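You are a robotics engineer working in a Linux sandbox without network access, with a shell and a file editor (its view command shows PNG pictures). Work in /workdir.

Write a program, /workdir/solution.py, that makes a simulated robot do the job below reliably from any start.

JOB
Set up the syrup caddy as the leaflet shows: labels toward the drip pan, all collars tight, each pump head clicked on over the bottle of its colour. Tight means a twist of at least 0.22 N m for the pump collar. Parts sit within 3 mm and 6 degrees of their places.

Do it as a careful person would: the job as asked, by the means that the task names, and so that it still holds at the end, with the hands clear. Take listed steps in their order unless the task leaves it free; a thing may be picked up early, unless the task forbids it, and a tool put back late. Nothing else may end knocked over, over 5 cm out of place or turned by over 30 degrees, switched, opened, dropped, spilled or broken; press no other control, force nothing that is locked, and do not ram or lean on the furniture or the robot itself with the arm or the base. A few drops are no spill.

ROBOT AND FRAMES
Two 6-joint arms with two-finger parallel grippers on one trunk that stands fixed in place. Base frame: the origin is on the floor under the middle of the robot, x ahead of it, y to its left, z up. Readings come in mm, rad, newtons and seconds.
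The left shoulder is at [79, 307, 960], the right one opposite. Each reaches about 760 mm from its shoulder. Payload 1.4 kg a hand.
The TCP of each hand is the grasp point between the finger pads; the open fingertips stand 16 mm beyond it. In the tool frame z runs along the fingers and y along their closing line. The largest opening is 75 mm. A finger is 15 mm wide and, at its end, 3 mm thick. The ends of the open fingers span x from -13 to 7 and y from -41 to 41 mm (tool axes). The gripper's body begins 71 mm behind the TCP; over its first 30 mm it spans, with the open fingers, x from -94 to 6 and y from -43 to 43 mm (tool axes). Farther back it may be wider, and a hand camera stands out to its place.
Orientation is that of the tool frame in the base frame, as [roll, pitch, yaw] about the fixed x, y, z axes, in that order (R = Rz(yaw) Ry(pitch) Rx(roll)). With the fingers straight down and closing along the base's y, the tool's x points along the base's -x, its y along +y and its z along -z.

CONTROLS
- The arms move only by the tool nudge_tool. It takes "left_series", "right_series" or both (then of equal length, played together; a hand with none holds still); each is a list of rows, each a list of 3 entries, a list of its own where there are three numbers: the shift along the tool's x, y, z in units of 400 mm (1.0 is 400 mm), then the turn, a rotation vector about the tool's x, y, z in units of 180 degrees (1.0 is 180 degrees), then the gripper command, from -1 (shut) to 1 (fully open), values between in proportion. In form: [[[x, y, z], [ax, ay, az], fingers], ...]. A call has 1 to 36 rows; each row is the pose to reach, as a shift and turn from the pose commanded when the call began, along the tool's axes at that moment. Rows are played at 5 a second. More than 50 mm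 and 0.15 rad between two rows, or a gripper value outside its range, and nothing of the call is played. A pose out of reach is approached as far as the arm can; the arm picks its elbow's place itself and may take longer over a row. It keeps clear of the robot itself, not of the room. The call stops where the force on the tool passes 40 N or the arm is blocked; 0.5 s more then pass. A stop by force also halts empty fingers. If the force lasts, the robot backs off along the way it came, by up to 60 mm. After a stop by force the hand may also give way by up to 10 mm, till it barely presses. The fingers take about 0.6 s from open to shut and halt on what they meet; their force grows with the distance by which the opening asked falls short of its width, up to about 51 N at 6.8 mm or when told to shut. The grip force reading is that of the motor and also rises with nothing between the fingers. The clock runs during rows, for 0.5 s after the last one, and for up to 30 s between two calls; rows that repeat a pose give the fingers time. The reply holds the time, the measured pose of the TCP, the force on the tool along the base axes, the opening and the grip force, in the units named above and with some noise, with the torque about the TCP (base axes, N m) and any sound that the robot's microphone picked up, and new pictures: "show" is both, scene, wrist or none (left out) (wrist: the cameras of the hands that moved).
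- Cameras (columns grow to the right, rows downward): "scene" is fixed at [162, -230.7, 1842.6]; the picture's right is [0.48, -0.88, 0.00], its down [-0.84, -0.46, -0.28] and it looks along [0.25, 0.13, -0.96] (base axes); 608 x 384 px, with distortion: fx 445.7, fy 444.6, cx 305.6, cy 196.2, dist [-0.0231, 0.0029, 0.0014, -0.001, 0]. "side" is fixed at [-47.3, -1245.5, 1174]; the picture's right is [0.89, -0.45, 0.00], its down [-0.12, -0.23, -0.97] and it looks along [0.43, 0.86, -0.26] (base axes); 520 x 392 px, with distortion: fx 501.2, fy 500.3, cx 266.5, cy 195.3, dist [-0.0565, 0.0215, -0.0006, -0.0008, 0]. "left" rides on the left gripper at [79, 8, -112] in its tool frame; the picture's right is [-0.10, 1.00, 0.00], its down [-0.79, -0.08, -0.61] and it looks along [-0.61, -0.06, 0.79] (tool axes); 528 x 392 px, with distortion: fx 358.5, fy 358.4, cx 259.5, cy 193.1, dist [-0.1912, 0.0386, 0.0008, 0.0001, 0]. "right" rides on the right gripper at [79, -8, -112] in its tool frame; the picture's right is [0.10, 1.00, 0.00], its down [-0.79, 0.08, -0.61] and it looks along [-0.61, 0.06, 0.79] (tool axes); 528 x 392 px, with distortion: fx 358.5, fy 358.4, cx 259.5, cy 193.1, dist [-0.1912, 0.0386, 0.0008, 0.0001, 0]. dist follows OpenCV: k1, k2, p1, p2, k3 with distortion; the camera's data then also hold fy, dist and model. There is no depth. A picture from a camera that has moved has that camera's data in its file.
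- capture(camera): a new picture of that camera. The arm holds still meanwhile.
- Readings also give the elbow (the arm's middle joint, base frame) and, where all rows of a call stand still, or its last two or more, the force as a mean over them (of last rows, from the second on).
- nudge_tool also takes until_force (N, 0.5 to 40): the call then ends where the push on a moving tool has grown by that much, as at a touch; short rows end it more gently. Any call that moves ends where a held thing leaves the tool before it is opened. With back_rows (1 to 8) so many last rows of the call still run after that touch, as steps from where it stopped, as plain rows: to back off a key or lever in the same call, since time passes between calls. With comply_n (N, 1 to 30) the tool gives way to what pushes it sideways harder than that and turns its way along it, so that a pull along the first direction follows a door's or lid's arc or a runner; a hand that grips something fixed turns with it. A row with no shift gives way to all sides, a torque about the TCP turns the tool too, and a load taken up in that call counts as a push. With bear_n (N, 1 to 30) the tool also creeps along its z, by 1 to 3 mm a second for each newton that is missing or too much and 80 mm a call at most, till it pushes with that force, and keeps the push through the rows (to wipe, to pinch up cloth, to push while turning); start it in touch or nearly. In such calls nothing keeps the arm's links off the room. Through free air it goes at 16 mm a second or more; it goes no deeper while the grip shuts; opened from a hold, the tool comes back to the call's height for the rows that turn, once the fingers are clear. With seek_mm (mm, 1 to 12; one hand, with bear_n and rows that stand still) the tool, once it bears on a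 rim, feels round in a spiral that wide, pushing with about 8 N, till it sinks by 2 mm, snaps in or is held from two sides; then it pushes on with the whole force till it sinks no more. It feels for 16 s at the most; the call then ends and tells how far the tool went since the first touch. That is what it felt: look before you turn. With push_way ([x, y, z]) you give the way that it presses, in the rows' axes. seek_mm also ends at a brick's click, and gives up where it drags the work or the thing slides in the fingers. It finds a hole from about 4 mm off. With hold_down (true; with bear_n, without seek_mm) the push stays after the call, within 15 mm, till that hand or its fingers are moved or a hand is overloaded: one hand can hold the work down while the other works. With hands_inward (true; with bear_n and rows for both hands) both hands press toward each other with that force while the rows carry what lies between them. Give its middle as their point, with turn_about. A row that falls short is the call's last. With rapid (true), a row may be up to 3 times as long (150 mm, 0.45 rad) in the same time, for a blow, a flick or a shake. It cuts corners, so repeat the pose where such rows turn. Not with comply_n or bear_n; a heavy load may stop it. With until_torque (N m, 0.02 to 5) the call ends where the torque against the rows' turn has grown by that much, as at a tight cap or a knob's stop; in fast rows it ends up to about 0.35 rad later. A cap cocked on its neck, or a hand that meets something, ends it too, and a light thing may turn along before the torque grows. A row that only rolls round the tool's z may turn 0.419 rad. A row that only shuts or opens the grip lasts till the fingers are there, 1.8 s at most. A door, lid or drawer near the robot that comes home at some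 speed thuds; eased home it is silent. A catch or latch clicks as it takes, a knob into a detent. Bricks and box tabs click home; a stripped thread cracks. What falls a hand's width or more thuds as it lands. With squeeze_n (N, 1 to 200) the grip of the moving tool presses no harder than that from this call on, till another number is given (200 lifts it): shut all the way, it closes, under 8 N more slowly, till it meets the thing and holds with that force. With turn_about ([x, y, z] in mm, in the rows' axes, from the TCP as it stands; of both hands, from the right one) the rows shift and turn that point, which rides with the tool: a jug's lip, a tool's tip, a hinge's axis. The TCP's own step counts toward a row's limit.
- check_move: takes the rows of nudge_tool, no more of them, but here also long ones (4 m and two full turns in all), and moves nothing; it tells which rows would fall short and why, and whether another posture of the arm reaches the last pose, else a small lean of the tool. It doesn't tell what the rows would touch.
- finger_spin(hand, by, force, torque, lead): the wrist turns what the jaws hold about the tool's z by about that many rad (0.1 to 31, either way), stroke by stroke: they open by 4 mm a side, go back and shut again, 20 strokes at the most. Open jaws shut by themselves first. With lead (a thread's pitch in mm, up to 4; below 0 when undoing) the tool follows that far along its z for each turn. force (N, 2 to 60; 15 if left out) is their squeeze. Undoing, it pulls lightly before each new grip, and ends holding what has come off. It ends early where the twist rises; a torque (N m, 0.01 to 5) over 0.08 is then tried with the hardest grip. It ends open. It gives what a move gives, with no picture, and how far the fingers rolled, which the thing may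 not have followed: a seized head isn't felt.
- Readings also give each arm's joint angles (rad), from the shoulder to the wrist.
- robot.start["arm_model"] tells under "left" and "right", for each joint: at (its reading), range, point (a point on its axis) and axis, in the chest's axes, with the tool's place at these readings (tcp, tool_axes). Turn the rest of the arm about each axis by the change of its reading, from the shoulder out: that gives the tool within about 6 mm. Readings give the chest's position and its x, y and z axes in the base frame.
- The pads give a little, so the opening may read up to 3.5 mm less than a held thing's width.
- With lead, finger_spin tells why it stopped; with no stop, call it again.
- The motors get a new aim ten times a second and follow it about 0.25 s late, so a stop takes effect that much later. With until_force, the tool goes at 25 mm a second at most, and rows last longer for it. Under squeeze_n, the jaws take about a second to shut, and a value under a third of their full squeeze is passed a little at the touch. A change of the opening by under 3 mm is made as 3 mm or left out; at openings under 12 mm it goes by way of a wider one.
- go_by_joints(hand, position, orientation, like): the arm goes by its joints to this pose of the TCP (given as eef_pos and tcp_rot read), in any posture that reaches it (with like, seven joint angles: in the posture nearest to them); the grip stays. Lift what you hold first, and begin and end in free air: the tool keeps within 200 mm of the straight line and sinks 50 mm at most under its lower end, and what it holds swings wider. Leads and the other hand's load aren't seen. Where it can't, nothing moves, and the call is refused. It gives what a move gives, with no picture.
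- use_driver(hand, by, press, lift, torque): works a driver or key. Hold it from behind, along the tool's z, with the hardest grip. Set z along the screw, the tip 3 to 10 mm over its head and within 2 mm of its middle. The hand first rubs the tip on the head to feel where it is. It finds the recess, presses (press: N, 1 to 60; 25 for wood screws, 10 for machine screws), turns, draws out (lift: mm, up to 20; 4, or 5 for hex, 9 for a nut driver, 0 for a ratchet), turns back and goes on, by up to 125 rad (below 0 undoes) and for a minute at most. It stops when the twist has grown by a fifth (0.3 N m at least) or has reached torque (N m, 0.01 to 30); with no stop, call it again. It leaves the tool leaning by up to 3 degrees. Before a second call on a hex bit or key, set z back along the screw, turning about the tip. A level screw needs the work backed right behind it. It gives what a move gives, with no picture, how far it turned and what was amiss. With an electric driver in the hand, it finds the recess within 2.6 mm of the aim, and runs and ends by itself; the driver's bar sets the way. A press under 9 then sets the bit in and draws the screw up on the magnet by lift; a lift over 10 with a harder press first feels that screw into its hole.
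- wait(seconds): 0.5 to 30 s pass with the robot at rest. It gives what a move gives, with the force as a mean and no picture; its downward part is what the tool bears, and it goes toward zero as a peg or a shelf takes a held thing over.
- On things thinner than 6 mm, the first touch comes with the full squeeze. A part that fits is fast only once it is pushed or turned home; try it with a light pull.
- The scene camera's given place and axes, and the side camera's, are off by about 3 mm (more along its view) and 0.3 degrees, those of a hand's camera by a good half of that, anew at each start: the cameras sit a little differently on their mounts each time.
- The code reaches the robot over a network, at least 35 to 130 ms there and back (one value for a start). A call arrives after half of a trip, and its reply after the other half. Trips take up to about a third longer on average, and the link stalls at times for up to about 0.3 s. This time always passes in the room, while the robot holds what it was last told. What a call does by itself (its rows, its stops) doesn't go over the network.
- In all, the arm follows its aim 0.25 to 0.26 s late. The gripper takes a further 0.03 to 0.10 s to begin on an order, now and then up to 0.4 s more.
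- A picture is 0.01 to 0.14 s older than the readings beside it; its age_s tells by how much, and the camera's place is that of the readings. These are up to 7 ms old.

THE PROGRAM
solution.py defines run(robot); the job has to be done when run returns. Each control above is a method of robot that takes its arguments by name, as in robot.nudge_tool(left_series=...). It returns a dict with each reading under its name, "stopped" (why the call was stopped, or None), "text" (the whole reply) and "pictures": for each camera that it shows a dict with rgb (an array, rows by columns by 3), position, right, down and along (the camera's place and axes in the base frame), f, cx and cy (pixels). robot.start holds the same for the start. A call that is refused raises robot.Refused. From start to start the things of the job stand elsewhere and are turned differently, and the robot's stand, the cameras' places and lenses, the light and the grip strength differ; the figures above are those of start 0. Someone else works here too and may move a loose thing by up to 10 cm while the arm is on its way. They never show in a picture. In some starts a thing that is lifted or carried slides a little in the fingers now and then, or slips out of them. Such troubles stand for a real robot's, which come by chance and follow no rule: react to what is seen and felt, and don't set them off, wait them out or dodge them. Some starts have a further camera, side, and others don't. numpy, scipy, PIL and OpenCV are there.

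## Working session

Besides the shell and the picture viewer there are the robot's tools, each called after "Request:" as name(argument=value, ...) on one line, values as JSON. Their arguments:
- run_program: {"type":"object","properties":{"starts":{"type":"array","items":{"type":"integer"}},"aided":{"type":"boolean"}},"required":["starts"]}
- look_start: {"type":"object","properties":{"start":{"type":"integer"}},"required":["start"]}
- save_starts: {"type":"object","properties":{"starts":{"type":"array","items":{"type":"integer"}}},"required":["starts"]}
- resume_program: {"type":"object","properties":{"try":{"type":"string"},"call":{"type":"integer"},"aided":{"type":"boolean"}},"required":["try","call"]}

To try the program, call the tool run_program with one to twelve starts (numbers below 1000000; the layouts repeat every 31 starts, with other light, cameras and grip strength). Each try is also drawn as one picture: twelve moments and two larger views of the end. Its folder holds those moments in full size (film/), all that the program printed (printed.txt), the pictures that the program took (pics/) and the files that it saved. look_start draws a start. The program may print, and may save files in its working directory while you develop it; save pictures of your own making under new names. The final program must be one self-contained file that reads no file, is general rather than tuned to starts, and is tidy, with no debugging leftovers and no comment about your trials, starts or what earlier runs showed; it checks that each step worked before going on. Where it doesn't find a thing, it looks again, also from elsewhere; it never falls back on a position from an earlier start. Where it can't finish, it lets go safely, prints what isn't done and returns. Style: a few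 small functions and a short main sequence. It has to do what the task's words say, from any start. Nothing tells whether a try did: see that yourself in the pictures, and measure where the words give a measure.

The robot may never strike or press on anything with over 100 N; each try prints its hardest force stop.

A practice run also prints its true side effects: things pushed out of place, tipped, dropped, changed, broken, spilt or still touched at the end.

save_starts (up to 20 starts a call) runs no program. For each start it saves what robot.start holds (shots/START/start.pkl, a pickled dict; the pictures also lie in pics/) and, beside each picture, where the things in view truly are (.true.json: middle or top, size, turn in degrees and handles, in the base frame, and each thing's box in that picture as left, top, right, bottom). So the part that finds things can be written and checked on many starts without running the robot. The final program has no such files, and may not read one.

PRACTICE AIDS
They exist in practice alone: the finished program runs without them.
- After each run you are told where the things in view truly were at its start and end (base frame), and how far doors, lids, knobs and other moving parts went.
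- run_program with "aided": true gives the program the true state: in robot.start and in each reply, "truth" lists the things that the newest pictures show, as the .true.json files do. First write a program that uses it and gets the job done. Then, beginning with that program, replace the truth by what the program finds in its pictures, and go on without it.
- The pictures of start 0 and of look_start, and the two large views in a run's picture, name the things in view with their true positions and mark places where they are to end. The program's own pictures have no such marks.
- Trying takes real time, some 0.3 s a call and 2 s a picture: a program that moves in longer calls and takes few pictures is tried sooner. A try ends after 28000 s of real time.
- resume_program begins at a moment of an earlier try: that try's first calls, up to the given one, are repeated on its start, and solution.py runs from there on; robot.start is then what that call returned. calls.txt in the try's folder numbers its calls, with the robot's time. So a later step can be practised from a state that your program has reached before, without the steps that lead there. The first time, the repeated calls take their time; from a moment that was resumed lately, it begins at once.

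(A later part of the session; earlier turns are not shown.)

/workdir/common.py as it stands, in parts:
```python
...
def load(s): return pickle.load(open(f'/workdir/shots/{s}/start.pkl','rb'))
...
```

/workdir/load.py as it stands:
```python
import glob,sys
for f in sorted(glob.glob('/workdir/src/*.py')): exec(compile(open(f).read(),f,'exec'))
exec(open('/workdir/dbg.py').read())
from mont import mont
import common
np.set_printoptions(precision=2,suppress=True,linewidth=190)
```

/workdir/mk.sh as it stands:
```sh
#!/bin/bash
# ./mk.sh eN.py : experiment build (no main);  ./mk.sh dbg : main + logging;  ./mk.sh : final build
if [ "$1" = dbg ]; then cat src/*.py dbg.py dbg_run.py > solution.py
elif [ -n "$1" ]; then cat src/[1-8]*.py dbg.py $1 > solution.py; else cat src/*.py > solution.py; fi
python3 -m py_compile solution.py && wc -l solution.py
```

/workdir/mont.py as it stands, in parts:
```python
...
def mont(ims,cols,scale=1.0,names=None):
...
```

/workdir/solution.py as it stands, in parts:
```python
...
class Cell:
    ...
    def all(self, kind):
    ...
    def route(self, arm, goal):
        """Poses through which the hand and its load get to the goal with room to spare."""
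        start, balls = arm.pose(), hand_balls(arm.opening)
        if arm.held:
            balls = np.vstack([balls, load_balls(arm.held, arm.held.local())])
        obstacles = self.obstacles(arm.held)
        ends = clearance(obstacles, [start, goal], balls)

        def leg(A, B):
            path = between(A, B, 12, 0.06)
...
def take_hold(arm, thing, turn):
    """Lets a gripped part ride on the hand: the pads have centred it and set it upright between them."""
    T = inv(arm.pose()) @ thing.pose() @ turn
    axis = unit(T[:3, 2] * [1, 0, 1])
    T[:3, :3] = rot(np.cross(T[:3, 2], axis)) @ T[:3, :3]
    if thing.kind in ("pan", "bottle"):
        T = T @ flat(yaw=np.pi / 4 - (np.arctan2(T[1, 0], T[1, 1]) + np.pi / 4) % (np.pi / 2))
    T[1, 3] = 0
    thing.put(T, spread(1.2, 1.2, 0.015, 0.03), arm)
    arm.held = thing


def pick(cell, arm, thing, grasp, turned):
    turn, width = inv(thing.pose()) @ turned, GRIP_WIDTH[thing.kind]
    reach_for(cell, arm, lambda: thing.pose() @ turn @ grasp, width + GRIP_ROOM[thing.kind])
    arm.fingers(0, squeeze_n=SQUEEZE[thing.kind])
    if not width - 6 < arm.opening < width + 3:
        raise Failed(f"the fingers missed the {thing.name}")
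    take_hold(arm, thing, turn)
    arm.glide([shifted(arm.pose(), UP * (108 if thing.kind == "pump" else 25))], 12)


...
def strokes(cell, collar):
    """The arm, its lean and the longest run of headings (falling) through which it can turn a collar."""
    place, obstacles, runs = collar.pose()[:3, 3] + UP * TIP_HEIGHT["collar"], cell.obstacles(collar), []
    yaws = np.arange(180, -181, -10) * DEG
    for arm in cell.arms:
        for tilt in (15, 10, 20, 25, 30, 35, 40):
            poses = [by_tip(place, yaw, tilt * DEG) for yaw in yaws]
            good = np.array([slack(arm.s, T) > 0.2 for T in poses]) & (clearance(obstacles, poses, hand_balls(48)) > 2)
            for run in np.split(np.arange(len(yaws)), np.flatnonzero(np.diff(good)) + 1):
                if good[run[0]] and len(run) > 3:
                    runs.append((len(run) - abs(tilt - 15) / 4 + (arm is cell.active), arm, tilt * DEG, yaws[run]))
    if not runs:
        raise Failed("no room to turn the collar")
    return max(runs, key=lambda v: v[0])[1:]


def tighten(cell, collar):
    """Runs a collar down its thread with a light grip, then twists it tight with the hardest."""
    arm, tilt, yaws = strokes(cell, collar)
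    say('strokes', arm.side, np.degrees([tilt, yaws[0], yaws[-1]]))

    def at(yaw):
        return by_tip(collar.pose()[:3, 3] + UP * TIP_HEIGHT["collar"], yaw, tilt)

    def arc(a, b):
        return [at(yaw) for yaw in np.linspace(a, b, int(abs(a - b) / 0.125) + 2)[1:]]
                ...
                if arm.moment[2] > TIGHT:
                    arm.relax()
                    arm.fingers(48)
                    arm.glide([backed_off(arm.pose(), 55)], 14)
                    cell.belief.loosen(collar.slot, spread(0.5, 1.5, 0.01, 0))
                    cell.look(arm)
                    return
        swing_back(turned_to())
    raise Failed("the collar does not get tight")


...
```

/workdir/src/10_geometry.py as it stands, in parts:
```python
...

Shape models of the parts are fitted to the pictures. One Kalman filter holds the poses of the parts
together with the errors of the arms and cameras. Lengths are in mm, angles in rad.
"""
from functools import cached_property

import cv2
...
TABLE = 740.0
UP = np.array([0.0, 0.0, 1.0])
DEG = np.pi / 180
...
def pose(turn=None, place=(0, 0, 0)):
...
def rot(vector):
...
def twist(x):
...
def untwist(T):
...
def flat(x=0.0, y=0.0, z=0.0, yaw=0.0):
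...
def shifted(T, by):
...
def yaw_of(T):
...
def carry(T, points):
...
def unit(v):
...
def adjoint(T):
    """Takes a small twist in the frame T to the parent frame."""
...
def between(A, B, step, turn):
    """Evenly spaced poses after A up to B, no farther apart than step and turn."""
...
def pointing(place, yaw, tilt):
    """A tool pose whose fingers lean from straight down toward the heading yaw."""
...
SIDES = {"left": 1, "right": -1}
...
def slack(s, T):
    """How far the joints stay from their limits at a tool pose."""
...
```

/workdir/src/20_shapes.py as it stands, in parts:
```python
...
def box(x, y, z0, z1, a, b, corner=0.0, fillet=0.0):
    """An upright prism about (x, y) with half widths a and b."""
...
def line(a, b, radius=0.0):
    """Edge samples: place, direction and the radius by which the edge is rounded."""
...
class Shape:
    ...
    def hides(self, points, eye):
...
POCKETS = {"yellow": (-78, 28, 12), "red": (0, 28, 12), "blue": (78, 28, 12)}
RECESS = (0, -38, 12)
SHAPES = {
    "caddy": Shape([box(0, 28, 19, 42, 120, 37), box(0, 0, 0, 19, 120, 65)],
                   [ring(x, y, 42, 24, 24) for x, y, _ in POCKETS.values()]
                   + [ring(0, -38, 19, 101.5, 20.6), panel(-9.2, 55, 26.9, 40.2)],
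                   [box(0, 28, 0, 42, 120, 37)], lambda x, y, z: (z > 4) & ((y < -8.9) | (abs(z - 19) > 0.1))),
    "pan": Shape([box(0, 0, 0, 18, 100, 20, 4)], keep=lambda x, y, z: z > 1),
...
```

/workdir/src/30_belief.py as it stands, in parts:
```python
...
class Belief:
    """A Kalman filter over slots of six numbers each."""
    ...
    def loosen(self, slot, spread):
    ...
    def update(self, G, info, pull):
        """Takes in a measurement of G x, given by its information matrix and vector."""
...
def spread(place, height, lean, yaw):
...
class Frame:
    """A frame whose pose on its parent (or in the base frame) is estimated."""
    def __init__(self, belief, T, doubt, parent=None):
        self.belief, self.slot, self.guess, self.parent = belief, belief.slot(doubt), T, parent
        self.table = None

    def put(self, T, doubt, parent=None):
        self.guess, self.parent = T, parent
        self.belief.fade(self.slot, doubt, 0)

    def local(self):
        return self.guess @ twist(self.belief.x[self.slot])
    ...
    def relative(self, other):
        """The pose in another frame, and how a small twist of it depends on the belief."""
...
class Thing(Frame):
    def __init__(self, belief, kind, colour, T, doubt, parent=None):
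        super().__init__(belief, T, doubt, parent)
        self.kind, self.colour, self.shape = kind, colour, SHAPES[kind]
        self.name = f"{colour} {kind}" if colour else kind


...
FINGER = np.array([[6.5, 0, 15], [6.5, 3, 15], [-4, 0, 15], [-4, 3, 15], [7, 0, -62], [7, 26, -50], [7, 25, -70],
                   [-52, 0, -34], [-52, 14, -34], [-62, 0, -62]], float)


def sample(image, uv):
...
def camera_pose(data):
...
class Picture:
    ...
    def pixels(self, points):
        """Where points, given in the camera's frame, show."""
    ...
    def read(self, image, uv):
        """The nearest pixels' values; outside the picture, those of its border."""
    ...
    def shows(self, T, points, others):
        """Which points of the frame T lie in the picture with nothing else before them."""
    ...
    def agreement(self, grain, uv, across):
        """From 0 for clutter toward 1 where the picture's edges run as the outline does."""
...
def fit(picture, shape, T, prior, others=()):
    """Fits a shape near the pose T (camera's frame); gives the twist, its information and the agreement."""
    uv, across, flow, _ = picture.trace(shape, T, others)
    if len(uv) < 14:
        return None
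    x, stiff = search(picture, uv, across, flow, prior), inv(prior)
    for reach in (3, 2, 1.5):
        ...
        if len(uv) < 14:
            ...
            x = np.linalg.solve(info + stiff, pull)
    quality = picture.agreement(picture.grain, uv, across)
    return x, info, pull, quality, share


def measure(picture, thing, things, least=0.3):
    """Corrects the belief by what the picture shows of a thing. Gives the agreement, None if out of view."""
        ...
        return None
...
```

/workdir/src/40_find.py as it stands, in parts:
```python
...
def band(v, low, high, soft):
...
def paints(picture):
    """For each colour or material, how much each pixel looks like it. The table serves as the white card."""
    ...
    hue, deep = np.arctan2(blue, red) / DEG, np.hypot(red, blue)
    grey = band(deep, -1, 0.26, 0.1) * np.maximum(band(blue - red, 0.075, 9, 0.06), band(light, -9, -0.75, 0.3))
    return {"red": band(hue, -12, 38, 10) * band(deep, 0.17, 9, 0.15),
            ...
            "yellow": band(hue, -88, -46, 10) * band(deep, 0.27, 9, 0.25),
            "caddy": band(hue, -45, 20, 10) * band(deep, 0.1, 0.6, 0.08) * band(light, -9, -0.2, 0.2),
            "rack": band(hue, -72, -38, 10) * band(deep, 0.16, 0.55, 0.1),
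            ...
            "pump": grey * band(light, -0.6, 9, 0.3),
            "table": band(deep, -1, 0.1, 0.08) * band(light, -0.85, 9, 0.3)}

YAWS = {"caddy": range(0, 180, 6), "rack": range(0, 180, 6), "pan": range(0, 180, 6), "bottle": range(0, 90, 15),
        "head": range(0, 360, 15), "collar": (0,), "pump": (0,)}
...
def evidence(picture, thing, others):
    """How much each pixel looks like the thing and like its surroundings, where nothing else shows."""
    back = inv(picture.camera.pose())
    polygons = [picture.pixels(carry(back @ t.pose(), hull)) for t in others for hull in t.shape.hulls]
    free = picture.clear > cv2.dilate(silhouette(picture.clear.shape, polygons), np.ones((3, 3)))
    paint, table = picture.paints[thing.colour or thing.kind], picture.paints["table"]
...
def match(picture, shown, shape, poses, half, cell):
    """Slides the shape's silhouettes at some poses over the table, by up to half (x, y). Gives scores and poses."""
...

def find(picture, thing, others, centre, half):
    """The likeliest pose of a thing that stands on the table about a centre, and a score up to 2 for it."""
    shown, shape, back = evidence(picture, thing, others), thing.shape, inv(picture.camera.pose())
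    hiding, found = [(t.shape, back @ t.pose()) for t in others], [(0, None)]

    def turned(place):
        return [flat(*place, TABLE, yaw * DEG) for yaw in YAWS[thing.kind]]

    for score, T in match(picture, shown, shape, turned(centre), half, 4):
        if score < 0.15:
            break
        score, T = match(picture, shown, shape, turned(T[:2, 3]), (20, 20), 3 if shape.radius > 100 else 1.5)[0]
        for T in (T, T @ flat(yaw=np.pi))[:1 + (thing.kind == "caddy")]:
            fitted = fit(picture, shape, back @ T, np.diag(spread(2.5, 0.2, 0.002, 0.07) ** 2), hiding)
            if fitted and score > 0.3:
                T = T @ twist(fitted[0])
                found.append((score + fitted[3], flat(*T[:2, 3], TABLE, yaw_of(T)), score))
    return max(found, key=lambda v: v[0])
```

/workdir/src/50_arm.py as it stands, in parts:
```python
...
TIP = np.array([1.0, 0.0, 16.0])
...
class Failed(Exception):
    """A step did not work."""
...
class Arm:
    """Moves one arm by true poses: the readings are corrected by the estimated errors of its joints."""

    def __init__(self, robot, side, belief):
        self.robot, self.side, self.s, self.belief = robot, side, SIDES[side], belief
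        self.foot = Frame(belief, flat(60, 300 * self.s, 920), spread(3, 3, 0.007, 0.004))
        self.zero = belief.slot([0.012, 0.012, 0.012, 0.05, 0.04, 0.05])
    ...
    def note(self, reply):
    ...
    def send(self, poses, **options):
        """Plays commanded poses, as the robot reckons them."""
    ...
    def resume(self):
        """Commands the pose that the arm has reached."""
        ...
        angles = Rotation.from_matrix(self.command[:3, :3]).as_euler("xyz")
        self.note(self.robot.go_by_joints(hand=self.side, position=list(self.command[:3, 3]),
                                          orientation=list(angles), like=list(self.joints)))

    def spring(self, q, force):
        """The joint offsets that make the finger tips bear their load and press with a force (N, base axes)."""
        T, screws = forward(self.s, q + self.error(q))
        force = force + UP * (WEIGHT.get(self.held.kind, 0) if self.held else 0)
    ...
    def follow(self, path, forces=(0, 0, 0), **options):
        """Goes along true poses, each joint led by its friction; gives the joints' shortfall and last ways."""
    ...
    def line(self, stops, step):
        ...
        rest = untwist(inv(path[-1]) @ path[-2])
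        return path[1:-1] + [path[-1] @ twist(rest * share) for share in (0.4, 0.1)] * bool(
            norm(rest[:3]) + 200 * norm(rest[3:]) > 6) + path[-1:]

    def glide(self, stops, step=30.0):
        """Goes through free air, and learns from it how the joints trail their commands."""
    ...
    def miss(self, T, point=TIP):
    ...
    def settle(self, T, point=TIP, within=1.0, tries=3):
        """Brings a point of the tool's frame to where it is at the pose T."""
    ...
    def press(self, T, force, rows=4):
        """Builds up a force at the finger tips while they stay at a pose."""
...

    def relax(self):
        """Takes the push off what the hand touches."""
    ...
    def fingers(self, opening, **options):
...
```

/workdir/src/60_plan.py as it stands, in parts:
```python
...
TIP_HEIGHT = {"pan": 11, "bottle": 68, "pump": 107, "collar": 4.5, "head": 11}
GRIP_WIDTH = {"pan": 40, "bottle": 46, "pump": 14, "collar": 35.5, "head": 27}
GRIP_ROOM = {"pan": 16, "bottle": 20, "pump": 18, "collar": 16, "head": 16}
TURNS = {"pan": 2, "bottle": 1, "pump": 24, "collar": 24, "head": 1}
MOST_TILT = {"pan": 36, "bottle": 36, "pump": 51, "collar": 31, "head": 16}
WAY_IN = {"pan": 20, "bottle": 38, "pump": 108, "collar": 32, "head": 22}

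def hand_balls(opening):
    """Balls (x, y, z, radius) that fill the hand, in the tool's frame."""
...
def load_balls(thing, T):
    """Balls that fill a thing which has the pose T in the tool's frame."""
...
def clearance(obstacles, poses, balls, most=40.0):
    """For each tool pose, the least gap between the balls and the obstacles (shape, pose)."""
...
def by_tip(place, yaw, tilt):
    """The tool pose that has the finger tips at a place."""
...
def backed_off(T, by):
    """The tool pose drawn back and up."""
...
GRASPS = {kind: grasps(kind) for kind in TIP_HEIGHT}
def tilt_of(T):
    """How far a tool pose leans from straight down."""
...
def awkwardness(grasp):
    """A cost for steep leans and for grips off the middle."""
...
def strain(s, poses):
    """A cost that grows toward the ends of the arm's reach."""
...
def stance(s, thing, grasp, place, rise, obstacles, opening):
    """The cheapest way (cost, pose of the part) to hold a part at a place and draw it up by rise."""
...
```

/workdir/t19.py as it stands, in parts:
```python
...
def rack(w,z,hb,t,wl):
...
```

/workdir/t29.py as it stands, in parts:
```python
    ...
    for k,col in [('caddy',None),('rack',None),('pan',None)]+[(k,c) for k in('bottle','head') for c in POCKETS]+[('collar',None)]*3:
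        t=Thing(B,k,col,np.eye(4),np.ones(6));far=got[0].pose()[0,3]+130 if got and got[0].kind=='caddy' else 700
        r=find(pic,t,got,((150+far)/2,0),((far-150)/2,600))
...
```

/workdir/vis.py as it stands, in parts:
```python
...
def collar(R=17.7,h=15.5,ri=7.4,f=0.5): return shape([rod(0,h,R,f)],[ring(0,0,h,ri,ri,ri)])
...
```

```bash
cd /workdir && python3 - <<'E'
import re
p='src/40_find.py';s=open(p).read()
s=s.replace('''np.maximum(band(blue - red, 0.075, 9, 0.06), band(light, -9, -1.2, 0.3))''','''np.maximum(band(blue - red, 0.075, 9, 0.06), band(light, -9, -0.75, 0.3))''')
s=s.replace('''"caddy": band(hue, -45, -8, 10) * band(deep, 0.15, 0.6, 0.1) * band(light, -9, -0.35, 0.2)''','''"caddy": band(hue, -45, 20, 10) * band(deep, 0.1, 0.6, 0.08) * band(light, -9, -0.2, 0.2)''')
s=s.replace('''band(light, -1.2, 9, 0.4)}''','''band(light, -0.85, 9, 0.3)}''')
open(p,'w').write(s)
s=open('t29.py').read()
s=s.replace("far=got[0].pose()[0,3]+130 if got else 700","far=got[0].pose()[0,3]+130 if got and got[0].kind=='caddy' else 700")
open('t29.py','w').write(s)
E
(python3 t29.py 0 > /tmp/a0 &  python3 t29.py 1 > /tmp/a1; wait); sort -n /tmp/a0 /tmp/a1
```

```text
0 0.6/0.7 rac:1.15? 0.8/0.5 0.5/0.7 0.8/0.7 0.7/0.7 0.6/0.6 0.8/0.7 0.7/0.7 0.8/0.9 0.8/0.8 0.8/0.8 3.1s
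1 0.8/0.7 0.6/0.5 0.7/0.6 0.5/0.7 0.6/0.7 0.7/0.7 0.7/0.7 0.7/0.8 0.7/0.7 0.8/0.8 0.8/0.8 0.7/0.8 3.2s
2 0.6/0.7 rac:0.57? 0.4/0.6[pan None 265 33] 0.3/0.8 0.6/0.7 0.7/0.8 0.6/0.6 0.7/0.5 0.7/0.7 0.7/0.8 0.7/0.8 0.7/0.8 2.5s
3 0.6/0.7 0.7/0.6 0.9/0.5 0.5/0.6 (bot 0.3/0.2) 0.6/0.6 (hea 0.3/0.3) 0.8/0.8 0.7/0.5 0.8/0.8 0.7/0.8 0.7/0.7 3.0s
4 (cad 0.4/0.1) rac:none 0.7/0.4 0.6/0.6 0.7/0.7 0.6/0.7 0.6/0.6 0.7/0.6 0.7/0.7 0.8/0.8 0.7/0.8 0.7/0.8 2.9s
5 0.7/0.8 0.7/0.5 0.9/0.5 0.5/0.9 0.5/0.7 0.6/0.8 0.7/0.7 0.8/0.8 0.7/0.8 0.9/0.8 0.8/0.8 0.8/0.8 3.2s
6 0.6/0.7 rac:0.58? (pan 0.6/0.2) 0.4/0.8 0.8/0.8 0.6/0.7 0.7/0.7 0.7/0.6 0.7/0.6 0.7/0.8 0.7/0.8 0.6/0.7 2.5s
7 0.7/0.8 0.6/0.4 0.4/0.5[pan None 317 0] 0.5/0.8 0.7/0.8 0.6/0.7 0.8/0.7 0.8/0.8 0.8/0.8 0.8/0.9 0.8/0.8 0.7/0.7 3.5s
8 cad:none 0.7/0.6 0.6/0.4[pan None 490 70] 0.5/0.5 0.6/0.7 0.6/0.7 0.7/0.5 0.8/0.6 0.7/0.7 0.8/0.8 0.8/0.8 0.6/0.4[collar None 36 0] 2.2s
9 0.8/0.7 0.6/0.3 (pan 0.6/0.2) 0.5/0.8 0.6/0.7 0.6/0.7 0.7/0.7 (hea 0.5/0.2) 0.7/0.7 0.7/0.8 0.7/0.8 0.8/0.7 2.9s
10 0.7/0.7 rac:1.17? 0.8/0.6 0.5/0.6 0.7/0.7 0.6/0.7 0.7/0.6 0.8/0.7 0.8/0.7 0.8/0.9 0.8/0.8 0.7/0.8 2.8s
11 0.5/0.7 0.7/0.5 (pan 0.5/0.4) 0.7/0.7 0.7/0.6 0.4/0.6 0.7/0.5 0.7/0.7 0.7/0.7 0.8/0.8 0.7/0.8 0.8/0.8 2.8s
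12 0.5/0.7 0.5/0.5 0.6/0.7 0.8/0.8 0.8/0.8 0.5/0.8 0.7/0.6 0.8/0.8 0.8/0.8 0.7/0.7 0.8/0.6 0.7/0.6 3.2s
13 (cad 0.4/0.0) rac:none (pan 0.4/0.3) 0.6/0.7 0.7/0.6 0.7/0.8 0.7/0.7 0.7/0.6 0.7/0.8 0.8/0.8 0.8/0.8 0.8/0.8 3.1s
14 (cad 0.3/0.3) rac:1.26? (pan 0.4/0.4) 0.6/0.8 0.7/0.7 0.5/0.6 0.7/0.4 0.8/0.6 0.7/0.6 0.8/0.8 0.6/0.7 0.5/0.7 2.9s
15 0.5/0.7 rac:1.14? 0.8/0.6 0.6/0.7 0.7/0.7 0.8/0.7 0.7/0.6 0.8/0.7 0.7/0.7 0.8/0.8 0.8/0.8 0.8/0.8 3.0s
16 cad:none rac:0.64? 0.6/0.5 bot:none 0.7/0.7 0.5/0.7 0.7/0.7 0.7/0.7 0.7/0.6 0.8/0.8 0.8/0.8 0.7/0.8 2.8s
17 0.5/0.7 (rac 0.5/0.3) 0.7/0.7 0.7/0.6 0.7/0.5 0.6/0.6 0.7/0.5 0.8/0.6 0.7/0.6 0.7/0.8 0.7/0.8 0.7/0.8 3.7s
18 0.8/0.8 0.7/0.4 0.9/0.4 0.4/0.7 0.7/0.7 0.5/0.7 0.7/0.7 0.8/0.7 0.7/0.7 0.8/0.8 0.8/0.8 0.7/0.6 2.9s
19 0.7/0.8 rac:1.11? 0.8/0.6 0.6/0.8 0.6/0.8 0.7/0.7 0.7/0.6 0.7/0.7 0.7/0.7 0.8/0.8 0.8/0.8 0.8/0.8 3.6s
20 0.7/0.7 0.7/0.4 0.8/0.7 0.4/0.6 0.7/0.6 0.7/0.8 0.7/0.8 0.7/0.6 0.7/0.7 0.7/0.8 0.7/0.8 0.7/0.8 3.5s
21 cad:none 0.6/0.5 (pan 0.4/0.4) 0.7/0.8 0.7/0.7 0.4/0.7 0.5/0.6 0.7/0.6 0.8/0.8 0.8/0.8 0.8/0.8 0.7/0.7 3.2s
22 0.5/0.5 0.7/0.5 0.6/0.3 0.5/0.7 0.7/0.6 0.7/0.7 hea:none 0.7/0.6 0.7/0.6 0.9/0.8 0.8/0.8 0.8/0.8 3.4s
23 0.8/0.8 0.6/0.4 0.9/0.5 0.5/0.8 0.6/0.8 0.5/0.7 0.7/0.7 0.8/0.8 0.8/0.7 0.8/0.8 0.8/0.8 0.8/0.8 3.4s
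24 0.7/0.7 rac:1.19? (pan 0.3/0.4) 0.5/0.7 0.7/0.7 0.7/0.8 0.7/0.7 0.7/0.7 0.7/0.6 0.8/0.8 0.8/0.8 0.8/0.7 3.2s
25 0.6/0.7 0.6/0.5 0.8/0.7 0.6/0.6 0.8/0.7 0.6/0.7 0.7/0.5 0.8/0.6 0.7/0.7 0.7/0.8 0.7/0.9 0.7/0.8 3.0s
26 0.8/0.8 0.7/0.4 0.8/0.5 0.4/0.8 0.6/0.8 0.7/0.7 0.7/0.8 0.7/0.7 0.7/0.7 0.8/0.8 0.8/0.8 0.8/0.7 3.3s
27 0.7/0.7 0.7/0.5 (pan 0.8/0.1) bot:none 0.7/0.6 0.6/0.7 0.7/0.5 0.8/0.8 0.7/0.6 0.8/0.8 (col 0.6/0.3) (col 0.6/0.3) 2.8s
28 cad:none 0.7/0.5 (pan 0.6/0.3) 0.6/0.7 0.8/0.7 0.6/0.7 0.7/0.5 0.8/0.7 0.7/0.7 0.8/0.8 0.8/0.8 0.8/0.7 2.4s
29 0.9/0.7 0.8/0.5 0.8/0.5 0.7/0.7 0.6/0.7 0.5/0.7 0.8/0.6 0.8/0.6 0.8/0.8 0.8/0.7 0.8/0.7 0.8/0.7 3.2s
30 0.4/0.7 rac:none (pan 0.4/0.4) 0.3/0.6 0.4/0.8 0.4/0.7 0.4/0.8 0.5/0.8 0.6/0.8 0.6/0.8 0.5/0.8 0.4/0.7 2.2s
31 (cad 0.4/0.0) rac:0.87? (pan 0.4/0.2) 0.5/0.7 0.8/0.7 0.7/0.7 0.7/0.6 0.8/0.7 0.7/0.7 0.8/0.8 0.8/0.8 0.7/0.5 3.4s
32 0.8/0.7 0.6/0.5 0.8/0.7 0.5/0.8 0.7/0.7 0.7/0.7 0.7/0.7 0.7/0.8 0.7/0.7 0.8/0.8 0.8/0.8 0.7/0.8 3.2s
33 0.8/0.8 rac:1.17? 0.7/0.4 0.6/0.8 0.7/0.8 0.5/0.8 0.7/0.6 0.8/0.6 0.7/0.8 0.8/0.9 0.8/0.8 0.8/0.8 2.8s
34 0.6/0.7 0.7/0.5 0.8/0.5 0.4/0.6 bot:none 0.6/0.6 hea:none 0.8/0.7 0.6/0.5 0.8/0.8 0.7/0.8 0.8/0.7 3.2s
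35 (cad 0.4/0.1) rac:none 0.7/0.3 0.6/0.6 0.7/0.7 0.6/0.6 0.7/0.5 0.7/0.7 0.7/0.7 0.8/0.8 0.8/0.8 0.8/0.8 2.2s
36 (cad 0.4/0.2) 0.7/0.5 (pan 0.4/0.3) bot:none 0.5/0.7 0.7/0.6 0.6/0.5 0.8/0.7 0.7/0.6 0.8/0.8 0.8/0.8 0.6/0.3[collar None 287 0] 3.0s
37 0.7/0.7 (rac 0.4/0.3) 0.9/0.4 0.5/0.8 0.7/0.8 0.7/0.8 0.7/0.7 0.7/0.6 0.8/0.8 0.7/0.7 0.7/0.8 0.7/0.7 2.8s
38 (cad 0.3/0.4) 0.7/0.4 0.6/0.6 0.6/0.8 0.7/0.6 0.6/0.7 0.7/0.5 0.8/0.7 0.7/0.7 0.7/0.6 0.5/0.6 (col 0.5/0.2) 3.4s
39 (cad 0.3/0.2) 0.7/0.6 (pan 0.5/0.1) (bot 0.4/0.5) 0.6/0.7 0.5/0.6 0.7/0.5 0.7/0.7 (hea 0.5/0.3) 0.7/0.8 0.7/0.8 (col 0.5/0.3) 1.9s
```

```bash
cd /workdir && cat > t31.py <<'E'
from load import *
import pickle
ims=[];names=[]
fs=sorted(glob.glob('runs/011_start28/o/*.pkl'))[::4]+sorted(glob.glob('runs/016_start*/o/*.pkl'))[::3]+sorted(glob.glob('runs/012_start28/o/*.pkl'))[::8]
print(len(fs))
for f in fs:
    d=pickle.load(open(f,'rb'));B=Belief();cam=Frame(B,d['post']['cam'],np.ones(6));pic=Picture(d['data'],cam)
    for k,col,T,held in d['post']['things']:
        if k!='bottle': continue
        for j in (0,):
            P=inv(cam.pose())@T@flat(yaw=j*np.pi/2)
            X,Z=np.meshgrid(np.arange(-30,30,.5),np.arange(115,-5,-.5));pts=carry(P,np.dstack([X,0*X-22.8,Z]))
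            facing=unit(-carry(P,np.array([0,-22.8,60])))@-P[:3,1]
            uv=pic.pixels(pts)
            if facing>.45 and pic.read(pic.clear,uv).mean()>.9:
                im=sample(np.ascontiguousarray(d['data']['rgb'][...,::-1]),uv)
                for z in range(0,111,10): cv2.line(im,(0,int((115-z)*2)),(5,int((115-z)*2)),(0,255,0))
                ims.append(im);names.append('%.1f'%facing)
print(len(ims));cv2.imwrite('view/a.png',mont(ims[::max(1,len(ims)//20)][:20],10,1,names))
E
python3 t31.py
```

```text
7
7
```

View /workdir/view/a.png

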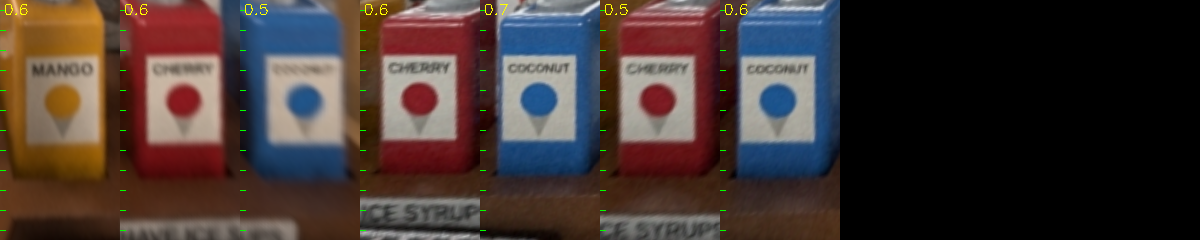

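```bash
cd /workdir && mkdir -p old && cp -r src old/src_0130 && cp dbg.py old/dbg_0130.py && python3 - <<'E'
def sub(p,a,b):
    s=open(p).read();assert s.count(a)==1,(p,a,s.count(a));open(p,'w').write(s.replace(a,b))
sub('src/10_geometry.py','from functools import cached_property\n','from collections import namedtuple\nfrom functools import cached_property\n')
p='src/30_belief.py'
sub(p,'''        self.table = None

''','''        self.table = None

    @property
    def lost(self):
        return self.guess is None or bool(self.parent and self.parent.lost)

''')
sub(p,'''    def __init__(self, belief, kind, colour, T, doubt, parent=None):
        super().__init__(belief, T, doubt, parent)
        self.kind, self.colour, self.shape = kind, colour, SHAPES[kind]
        self.name = f"{colour} {kind}" if colour else kind
''','''    def __init__(self, belief, kind, colour=None):
        super().__init__(belief, None, np.zeros(6))
        self.kind, self.colour, self.shape = kind, colour, SHAPES[kind]
        self.name = f"{colour} {kind}" if colour else kind
        self.last_place, self.agreement, self.faces = None, None, np.zeros(4)

    def lose(self):
        self.last_place = self.pose()[:2, 3]
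        self.guess = self.parent = None

    def rests_on(self, other):
        return self is other or isinstance(self.parent, Thing) and self.parent.rests_on(other)
''')
s=open(p).read()
s=s[:s.index('def measure(')]+'''def around(picture, thing, things):
    """The shapes of the other things, with their poses in the camera's frame."""
    back = inv(picture.camera.pose())
    return [(t.shape, back @ t.pose()) for t in things if t is not thing]


def measure(picture, thing, things, slide=None):
    """Corrects the belief by what the picture shows of a thing. Gives the agreement, None if out of view.

    slide is a further doubt about the thing; it is taken on only if it gives a clearly better fit.
    """
    belief, others = thing.belief, around(picture, thing, things)
    T, G = thing.relative(picture.camera)
    floor = np.diag(spread(0.15, 0.15, 0.002, 0.002) ** 2)
    prior = G @ belief.P @ G.T + floor
    found = fit(picture, thing.shape, T, prior, others)
    if found is None or found.share < (0.1 if thing.kind == "caddy" else 0.3):
        return None
    if slide is not None:
        wide = fit(picture, thing.shape, T, prior + slide, others)
        if wide and wide.agreement > max(found.agreement + 0.1, 0.35):
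            belief.P[thing.slot, thing.slot] += slide
            found = wide
    if found.agreement > 0.3:
        soften = inv(np.eye(6) + found.info @ floor)
        belief.update(G, soften @ found.info, soften @ found.pull)
    return found.agreement


'''
s=s.replace('''    quality = picture.agreement(picture.grain, uv, across)
    return x, info, pull, quality, share''','''    return Fit(x, info, pull, picture.agreement(picture.grain, uv, across), share)''')
s=s.replace('''    """Fits a shape near the pose T (camera's frame); gives the twist, its information and the agreement."""''','''    """Fits a shape to the picture's edges near the pose T (camera's frame)."""''')
s=s.replace('''[-52, 0, -34], [-52, 14, -34], [-62, 0, -62]], float)
''','''[-52, 0, -34], [-52, 14, -34], [-62, 0, -62]], float)
Fit = namedtuple("Fit", "twist info pull agreement share")
''')
open(p,'w').write(s)
p='src/40_find.py'
s=open(p).read()
s=s.replace('''    back = inv(picture.camera.pose())
    polygons = [picture.pixels(carry(back @ t.pose(), hull)) for t in others for hull in t.shape.hulls]
''','''    hulls = [carry(T, hull) for shape, T in others for hull in shape.hulls]
    polygons = [picture.pixels(hull) for hull in hulls if hull[:, 2].min() > 10]
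''')
s=s[:s.index('def find(')]+'''def find(picture, thing, others, centre, half):
    """The likeliest pose of a thing that stands on the table about a centre, and a score up to 2 for it."""
    shown, shape, back = evidence(picture, thing, others), thing.shape, inv(picture.camera.pose())
    found = [(0, None)]

    def turned(place):
        return [flat(*place, TABLE, yaw * DEG) for yaw in YAWS[thing.kind]]

    for score, T in match(picture, shown, shape, turned(centre), half, 4):
        if score < 0.15:
            break
        score, T = match(picture, shown, shape, turned(T[:2, 3]), (20, 20), 3 if shape.radius > 100 else 1.5)[0]
        for T in (T, T @ flat(yaw=np.pi))[:1 + (thing.kind == "caddy")]:
            fitted = fit(picture, shape, back @ T, np.diag(spread(2.5, 0.2, 0.002, 0.07) ** 2), others)
            if fitted and score > 0.3:
                T = T @ twist(fitted.twist)
                found.append((score + fitted.agreement, flat(*T[:2, 3], TABLE, yaw_of(T))))
    return max(found, key=lambda v: v[0])


def front_edge(picture):
    """Where the table begins."""
    grid = np.array([[[x, y, TABLE] for y in range(-250, 251, 10)] for x in range(130, 420, 4)], float)
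    bare = picture.read(picture.paints["table"], picture.pixels(carry(inv(picture.camera.pose()), grid)))
    return grid[np.argmax(bare.mean(1) > 0.45), 0, 0]


# ---------------------------------------------------------------- the bottles' labels

LABEL = np.array([[x, -22.8, z] for x in (-13, 13) for z in range(48, 75, 3)]
                 + [[x, -22.8, 50] for x in (-10, -7, 7, 10)], float)
BESIDE_LABEL = np.array([[x, -22.8, z] for x in (-12, -6, 0, 6, 12) for z in (36, 94)], float)


def face(k):
    return flat(yaw=k * np.pi / 2)


def facing(T):
    """How squarely a camera sees the front of a bottle that has the pose T in its frame."""
    return unit(carry(T, LABEL.mean(0))) @ T[:3, 1]


def read_faces(picture, bottle, things):
    """Adds up, for each face of a bottle, the evidence that it bears the label."""
    others = around(picture, bottle, things)
    for k in range(4):
        T = inv(picture.camera.pose()) @ bottle.pose() @ face(k)
        if facing(T) > 0.25:
            on, beside = (picture.read(picture.paints[bottle.colour], picture.pixels(carry(T, points)))
                          [picture.shows(T, points, others)] for points in (LABEL, BESIDE_LABEL))
            if len(on) > 8 and len(beside) > 3:
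                bottle.faces[k] += facing(T) * (beside.mean() - 2 * on.mean())


def label_candidates(bottle):
    """The faces that may bear the label."""
    best = bottle.faces.max()
    return [k for k in range(4) if bottle.faces[k] > max(best - 0.4, -0.2) or bottle.faces[k] == best]


'''
open(p,'w').write(s)
p='src/50_arm.py'
sub(p,'''        return path[1:-1] + [path[-1] @ twist(rest * share) for share in (0.4, 0.1)] * bool(
            norm(rest[:3]) + 200 * norm(rest[3:]) > 6) + path[-1:]
''','''        if norm(rest[:3]) + 200 * norm(rest[3:]) > 6:
            path[-1:-1] = [path[-1] @ twist(rest * share) for share in (0.4, 0.1)]
        return path[1:]
''')
sub(p,'''estimated errors of its joints."""

''','''estimated errors of its joints."""

    lost = False

''')
sub(p,'''        self.note(self.robot.go_by_joints(hand=self.side, position=list(self.command[:3, 3]),
                                          orientation=list(angles), like=list(self.joints)))
''','''        try:
            self.note(self.robot.go_by_joints(hand=self.side, position=list(self.command[:3, 3]),
                                              orientation=list(angles), like=list(self.joints)))
        except self.robot.Refused:
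            self.command = self.reading
''')
sub(p,'''    def relax(self):''','''    def bear(self, force):
        """Pushes straight down with a force for a few seconds, and keeps the push."""
        self.send([self.command] * 12, bear_n=force, push_way=list(-self.command[2, :3]))

    def relax(self):''')
p='src/60_plan.py'
sub(p,'"collar": 32, "head": 22}','"collar": 48, "head": 22}')
E
cat > src/70_cell.py <<'E'
# ---------------------------------------------------------------- the robot at the table

TABLE_TOP = Shape([box(600, 0, TABLE - 100, TABLE, 500, 900)])
BODY = Shape([box(40, 0, 700, 856, 130, 433), box(-20, 0, 800, 2000, 43, 43, 43)]
             + [box(60, y, 800, 1250, 58, 58, 58) for y in (-300, 300)])
LEAFLETS = Shape([box(0, 0, 0, 280, 10, 700)])
RACK_HOLES = [flat(x, 0, 12) for x in (-60, 0, 60)]
SLIDE = np.diag(np.square([6, 0.3, 6, 0.01, 0.2, 0.01]))
FOUND, SEEN = 0.9, 0.22


class Cell:
    """The two arms and what is known of the parts."""

    def __init__(self, robot):
        self.robot, self.belief = robot, Belief()
        self.arms, self.active = [Arm(robot, side, self.belief) for side in SIDES], None
        self.camera = Frame(self.belief, camera_pose(robot.start["pictures"]["scene"]), spread(4, 5, 0.007, 0.007))
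        self.caddy, self.rack, self.pan = (Thing(self.belief, kind) for kind in ("caddy", "rack", "pan"))
        self.bottles, self.heads = ([Thing(self.belief, kind, c) for c in POCKETS] for kind in ("bottle", "head"))
        self.collars, self.pumps = ([Thing(self.belief, kind) for _ in POCKETS] for kind in ("collar", "pump"))
        self.parts = [self.caddy, self.rack, self.pan, *self.bottles, *self.heads, *self.collars, *self.pumps]
        for pump, hole in zip(self.pumps, RACK_HOLES):
            pump.put(hole, spread(1.5, 1, 0.02, 0), self.rack)
        self.low, self.high, self.sides = np.array([150.0, -600.0]), np.array([750.0, 600.0]), None

    @property
    def things(self):
        return [t for t in self.parts if not t.lost]

    def obstacles(self, *without):
        return [(t.shape, t.pose()) for t in self.things if t not in without] + [
            (LEAFLETS, pose(rot([0, 0.25, 0]), (self.high[0] + 30, 0, TABLE))), (BODY, np.eye(4)),
            (TABLE_TOP, np.eye(4))]

    def overview(self):
        """A picture of the whole table, with the arms out of the way."""
        self.retire()
        return Picture(self.robot.capture(camera="scene")["pictures"]["scene"], self.camera)

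    def spot(self, picture, thing, near=None):
        """Seeks a part on the table, near a place or anywhere, and takes it to be where it shows."""
        low, high = (self.low, self.high) if near is None else np.clip([near - 125, near + 125], self.low, self.high)
        others = around(picture, thing, [t for t in self.things if not t.rests_on(thing)])
        score, T = find(picture, thing, others, (low + high) / 2, (high - low) / 2)
        if score > FOUND and (thing.lost or norm(T[:2, 3] - thing.pose()[:2, 3]) > 4):
            thing.put(T, spread(12, 0.3, 0.002, 0.1))
            thing.faces[:] = 0
            self.belief.update(thing.relative(picture.camera)[1], np.diag([0.16, 0.16, 0, 0, 0, 100]), np.zeros(6))
            thing.agreement = measure(picture, thing, self.things)

    def look(self, arm):
        """Takes a hand picture, measures everything in it and seeks what is no longer in its place."""
        picture = arm.picture()
        for thing in self.things:
            grip = adjoint(inv(thing.local()))
            thing.agreement = measure(picture, thing, self.things, grip @ SLIDE @ grip.T if thing is arm.held else None)
        for thing in self.things:
            if thing.parent is None and thing.agreement is not None and thing.agreement < 0.4:
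                self.spot(picture, thing, thing.pose()[:2, 3])
        for bottle in self.bottles:
            if not bottle.lost and (bottle.agreement or 0) > 0.4:
                read_faces(picture, bottle, self.things)
        return picture

    def travel(self, arm, goal, opening=None):
        if self.active is not arm:
            self.retire()
        self.active = arm
        if opening is not None and abs(opening - arm.opening) > 2:
            arm.fingers(opening)
        arm.glide(route(arm, goal, self.obstacles(arm.held)), 25 if arm.held else 40)

    def park(self, arm):
        arm.glide(route(arm, pointing((200, 480 * arm.s, 1010), 50 * DEG * arm.s, 0), self.obstacles(arm.held)), 45)

    def retire(self):
        if self.active:
            self.park(self.active)
        self.active = None


def route(arm, goal, obstacles):
    """Poses through which the hand and its load get to the goal with room to spare."""
    start, balls = arm.pose(), hand_balls(arm.opening)
    if arm.held:
        balls = np.vstack([balls, load_balls(arm.held, arm.held.local())])
    ends = clearance(obstacles, [start, goal], balls)

    def leg(A, B):
        path = between(A, B, 12, 0.06)
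        if min(slack(arm.s, T) for T in path[::2]) < min(0.06, slack(arm.s, start) - 0.01):
            return np.inf
        places = np.array([T[:3, 3] for T in path])
        need = np.minimum(22, np.minimum(*[gap - 2 + 0.25 * norm(places - T[:3, 3], axis=1)
                                           for gap, T in zip(ends, (start, goal))]))
        return len(path) + 30 * max(0, (need - clearance(obstacles, path, balls)).max())

    def raised(T):
        inward = unit(np.r_[[60, 300 * arm.s] - T[:2, 3], 0])
        ways = [shifted(T, UP * up + inward * back) for up in (0, 40, 80, 130, 190) for back in (0, 60, 130)]
        return [W for W in ways if slack(arm.s, W) > 0.06]

    best = leg(start, goal), [goal]
    if best[0] <= len(between(start, goal, 12, 0.06)):
        return [goal]
    outs = sorted(((leg(start, A), A) for A in raised(start)), key=lambda v: v[0])
    ins = sorted(((leg(B, goal), B) for B in raised(goal)), key=lambda v: v[0])
    homes = [flat(330, 230 * arm.s, z, -0.25 * arm.s - yaw_of(goal)) @ pose(goal[:3, :3]) for z in (960, 1030)]
    for a, A in outs:
        for b, B in ins:
            for stops in [[A, B]] + [[A, H, B] for H in homes]:
                legs = list(zip(stops, stops[1:]))
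                if a + b + sum(norm(P[:3, 3] - Q[:3, 3]) / 12 for P, Q in legs) < best[0] - 3:
                    best = min(best, (a + b + sum(leg(P, Q) for P, Q in legs), stops + [goal]), key=lambda v: v[0])
    if best[0] > 400:
        raise Failed("there is no free way for the hand")
    return best[1]


# ---------------------------------------------------------------- looking round

def viewpoints(cell, target, distance, arms):
    """Poses (cost, arm, pose) from which a hand's camera sees a target just above the fingers."""
    found, obstacles = [], cell.obstacles()
    for arm in arms:
        ahead = np.arctan2(target[1] - 300 * arm.s, target[0] - 60)
        sight = arm.camera.guess[:3, 3] + distance * np.array([-np.sin(0.35), 0, np.cos(0.35)])
        for aside in np.arange(-120, 121, 20) * DEG:
            for tilt in np.arange(0, 61, 10) * DEG:
                T = pointing(target, ahead + aside, tilt) @ pose(None, -sight)
                cost = strain(arm.s, [T]) + abs(aside) / 2 + abs(tilt - 0.3) + (arm is not cell.active) / 2
                if cost < np.inf and T[2, 3] > TABLE + 170 and clearance(obstacles, [T], hand_balls(75))[0] > 25:
                    found.append((cost, arm, T))
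    return sorted(found, key=lambda v: v[0])


def look_at(cell, target, distance, arms=None):
    views = viewpoints(cell, target, distance, arms or cell.arms)
    if not views:
        raise Failed("no hand gets a view of the place")
    cell.travel(*views[0][1:], 75)
    return cell.look(views[0][1])


def locate(cell, thing):
    """Seeks a part that is lost: with the scene camera, then with the hands' cameras from place to place."""
    if thing.lost and thing.parent:
        locate(cell, thing.parent)
    if thing.lost:
        cell.spot(cell.overview(), thing)
    places = [(cell.low[0] + x, y) for y in (-400, -200, 0, 200, 400) for x in (100, 280)]
    for place in ([] if thing.last_place is None else [thing.last_place]) + places:
        if thing.lost:
            cell.spot(look_at(cell, np.r_[place, TABLE], 340), thing)
    if thing.lost:
        raise Failed(f"the {thing.name} is nowhere to be seen")


def calibrate(cell, arm):
    """Learns the errors of an arm from views of the caddy and of the parts near the arm."""
    loose = np.array([t.pose()[:3, 3] for t in cell.things if t.parent is None and t is not cell.rack])
    nearest = loose[np.argsort(np.abs(loose[:, 1] - 300 * arm.s))[:4]].mean(0)
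    for target, distance in ((cell.caddy.pose()[:3, 3], 380), (nearest, 320)):
        views = viewpoints(cell, target, distance, [arm])
        for _, _, T in views[:16:5]:
            cell.travel(arm, T, 75)
            before, picture = (cell.belief.x.copy(), cell.belief.P.copy()), arm.picture()
            for thing in sorted(cell.things, key=lambda t: norm(t.pose()[:3, 3] - target) - t.shape.radius):
                thing.agreement = measure(picture, thing, cell.things)
            if np.median([t.agreement for t in cell.things if t.agreement is not None] or 0) > 0.42:
                break
            cell.belief.x, cell.belief.P = before


def survey(cell):
    """Finds the parts and the bounds of the table, and calibrates the arms."""
    for arm in cell.arms:
        cell.park(arm)
    picture = cell.overview()
    cell.spot(picture, cell.caddy)
    locate(cell, cell.caddy)
    middle = cell.caddy.pose()[0, 3]
    cell.low[0], cell.high[0] = np.clip(front_edge(picture), middle - 320, middle - 200), middle + 130
    for thing in cell.parts:
        if thing.lost and not thing.parent:
            cell.spot(picture, thing)
    for arm in cell.arms:
        calibrate(cell, arm)
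    for thing in cell.parts:
        locate(cell, thing)
    across = [t.pose()[1, 3] for t in cell.things]
    cell.sides = min(across), max(across) + 30


E
cat > src/75_moves.py <<'E'
# ---------------------------------------------------------------- choosing grips

Hold = namedtuple("Hold", "cost arm grip pose")
Move = namedtuple("Move", "cost arm grip start end")


def cheapest(options):
    return min(options, key=lambda v: v[0], default=None)


def holds(cell, thing, place, rise, room, like=None):
    """The ways to hold a part at a place, the cheapest first; like limits them to the grips of other holds."""
    obstacles, grasps, found = cell.obstacles(thing), GRASPS[thing.kind], []
    everything = [(arm, grip) for arm in cell.arms for grip in range(len(grasps))]
    for arm, grip in everything if like is None else [(hold.arm, hold.grip) for hold in like[:24]]:
        cost, turned = stance(arm.s, thing, grasps[grip], place, rise, obstacles, GRIP_WIDTH[thing.kind] + room)
        if turned is not None:
            found.append(Hold(cost + awkwardness(grasps[grip]), arm, grip, turned))
    return sorted(found, key=lambda hold: hold.cost)


def lift_of(thing):
    return WAY_IN[thing.kind] if thing.parent else 25


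def picks_of(cell, thing):
    return holds(cell, thing, thing.pose(), lift_of(thing), GRIP_ROOM[thing.kind])


def pairs(picks, puts):
    return [Move(a.cost + b.cost, a.arm, a.grip, a.pose, b.pose)
            for a in picks for b in puts if (a.arm, a.grip) == (b.arm, b.grip)]


def free_spots(cell, thing, kept=()):
    """For a few roomy places on the table, the poses in which a part can stand there."""
    grid = np.array([[x, y, TABLE + 10] for x in range(260, 541, 20) for y in np.arange(*cell.sides, 20)], float)
    turns = [flat(yaw=yaw * DEG) for yaw in range(0, 360 // TURNS[thing.kind], 30)]
    rim = np.vstack(thing.shape.hulls)[::4] * [1, 1, 0]
    points = np.stack([grid[:, None] + carry(T, rim) for T in turns], 1)
    room = 1.5 * np.minimum(points[..., 0] - cell.low[0], cell.high[0] - points[..., 0])
    for shape, T in [(t.shape, t.pose()) for t in cell.things if t is not thing] + list(kept):
        room = np.minimum(room, shape.distance(carry(inv(T), points)))
    room = room.min(2)
    cost = np.abs(grid[:, 0] - 380) + 0.5 * np.abs(grid[:, 1]) - 4 * np.minimum(room.max(1), 60)
    cost[room.max(1) < 22] = np.inf
    for _ in range(8):
        k = cost.argmin()
        if cost[k] < np.inf:
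            yield [shifted(T, grid[k] - UP * 10) for T, gap in zip(turns, room[k]) if gap >= 22]
        cost[norm(grid - grid[k], axis=1) < 60] = np.inf


def stopovers(cell, thing, picks, puts=(), kept=()):
    """Moves to a spot on the table; their cost includes that of the move from there to one of the puts."""
    moves, enough = [], sum(found[0].cost for found in (picks, puts) if found) + 4
    for spots in free_spots(cell, thing, kept):
        for spot in spots:
            onward = pairs(holds(cell, thing, spot, 25, GRIP_ROOM[thing.kind], puts), puts)
            extra = 1 + min([move.cost for move in onward] + [30] if puts else [0])
            moves += [move._replace(cost=move.cost + extra)
                      for move in pairs(picks, holds(cell, thing, spot, 25, 14, picks))]
        if moves and cheapest(moves).cost < enough:
            break
    return moves


def next_move(cell, thing, goal):
    """The next move of a part, and whether it ends at the goal or at a spot where the grip is changed."""
    kind, picks = thing.kind, picks_of(cell, thing)
    puts = holds(cell, thing, goal, WAY_IN[kind], 3 if kind == "pan" else 8)
    puts = [hold for hold in puts if tilt_of(GRASPS[kind][hold.grip]) < MOST_TILT[kind] * DEG] or puts
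    direct = best = cheapest(pairs(picks, puts))
    if kind != "pump" and picks and puts and (not direct or direct.cost > picks[0].cost + puts[0].cost + 3):
        best = cheapest(stopovers(cell, thing, picks, puts) + pairs(picks, puts))
    if not best:
        raise Failed(f"there is no way to reach the {thing.name} or its place")
    return best, direct is not None and best.cost == direct.cost


E
cat > src/80_steps.py <<'E'
# ---------------------------------------------------------------- picking up and setting down

SQUEEZE = {"pan": 30, "bottle": 40, "pump": 30, "collar": 30, "head": 200}


def confirm(thing, expected):
    """Makes sure that the last picture showed a thing about where it was expected."""
    if (thing.agreement or 0) < SEEN:
        if thing.parent is None:
            thing.lose()
        raise Failed(f"the {thing.name} does not show where it was")
    off = untwist(inv(expected) @ thing.pose())
    if norm(off[:3]) > 12 or abs(off[5]) > 0.3:
        raise Failed(f"the {thing.name} has moved")


def reach_for(cell, arm, thing, target, opening):
    """Brings the open hand to the pose that target() gives, looking twice at the thing on the way."""
    expected = thing.pose()
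    cell.travel(arm, backed_off(target(), 55), opening)
    cell.look(arm)
    confirm(thing, expected)
    arm.glide([backed_off(target(), 24)], 14)
    cell.look(arm)
    confirm(thing, expected)
    arm.settle(backed_off(target(), 24), within=3)
    arm.glide([target()], 9)
    arm.settle(target(), within=1.5, tries=2)


def gripped(arm, thing):
    return abs(arm.opening - GRIP_WIDTH[thing.kind] + 1.5) < 4.5


def take_hold(arm, thing, turn):
    """Lets a gripped part ride on the hand: the pads have centred it and set it upright between them."""
    T = inv(arm.pose()) @ thing.pose() @ turn
    axis = unit(T[:3, 2] * [1, 0, 1])
    T[:3, :3] = rot(np.cross(T[:3, 2], axis)) @ T[:3, :3]
    if thing.kind in ("pan", "bottle"):
        T = T @ flat(yaw=np.pi / 4 - (np.arctan2(T[1, 0], T[1, 1]) + np.pi / 4) % (np.pi / 2))
    T[1, 3] = 0
    thing.put(T, spread(1.2, 1.2, 0.015, 0.03), arm)
    arm.held = thing


def pick(cell, thing, move):
    arm, grasp, rise = move.arm, GRASPS[thing.kind][move.grip], lift_of(thing)
    turn = inv(thing.pose()) @ move.start
    reach_for(cell, arm, thing, lambda: thing.pose() @ turn @ grasp, GRIP_WIDTH[thing.kind] + GRIP_ROOM[thing.kind])
    arm.fingers(0, squeeze_n=SQUEEZE[thing.kind])
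    if not gripped(arm, thing):
        raise Failed(f"the fingers missed the {thing.name}")
    take_hold(arm, thing, turn)
    arm.glide([shifted(arm.pose(), UP * rise)], 12)


def look_holding(cell, arm):
    if not gripped(arm, arm.held):
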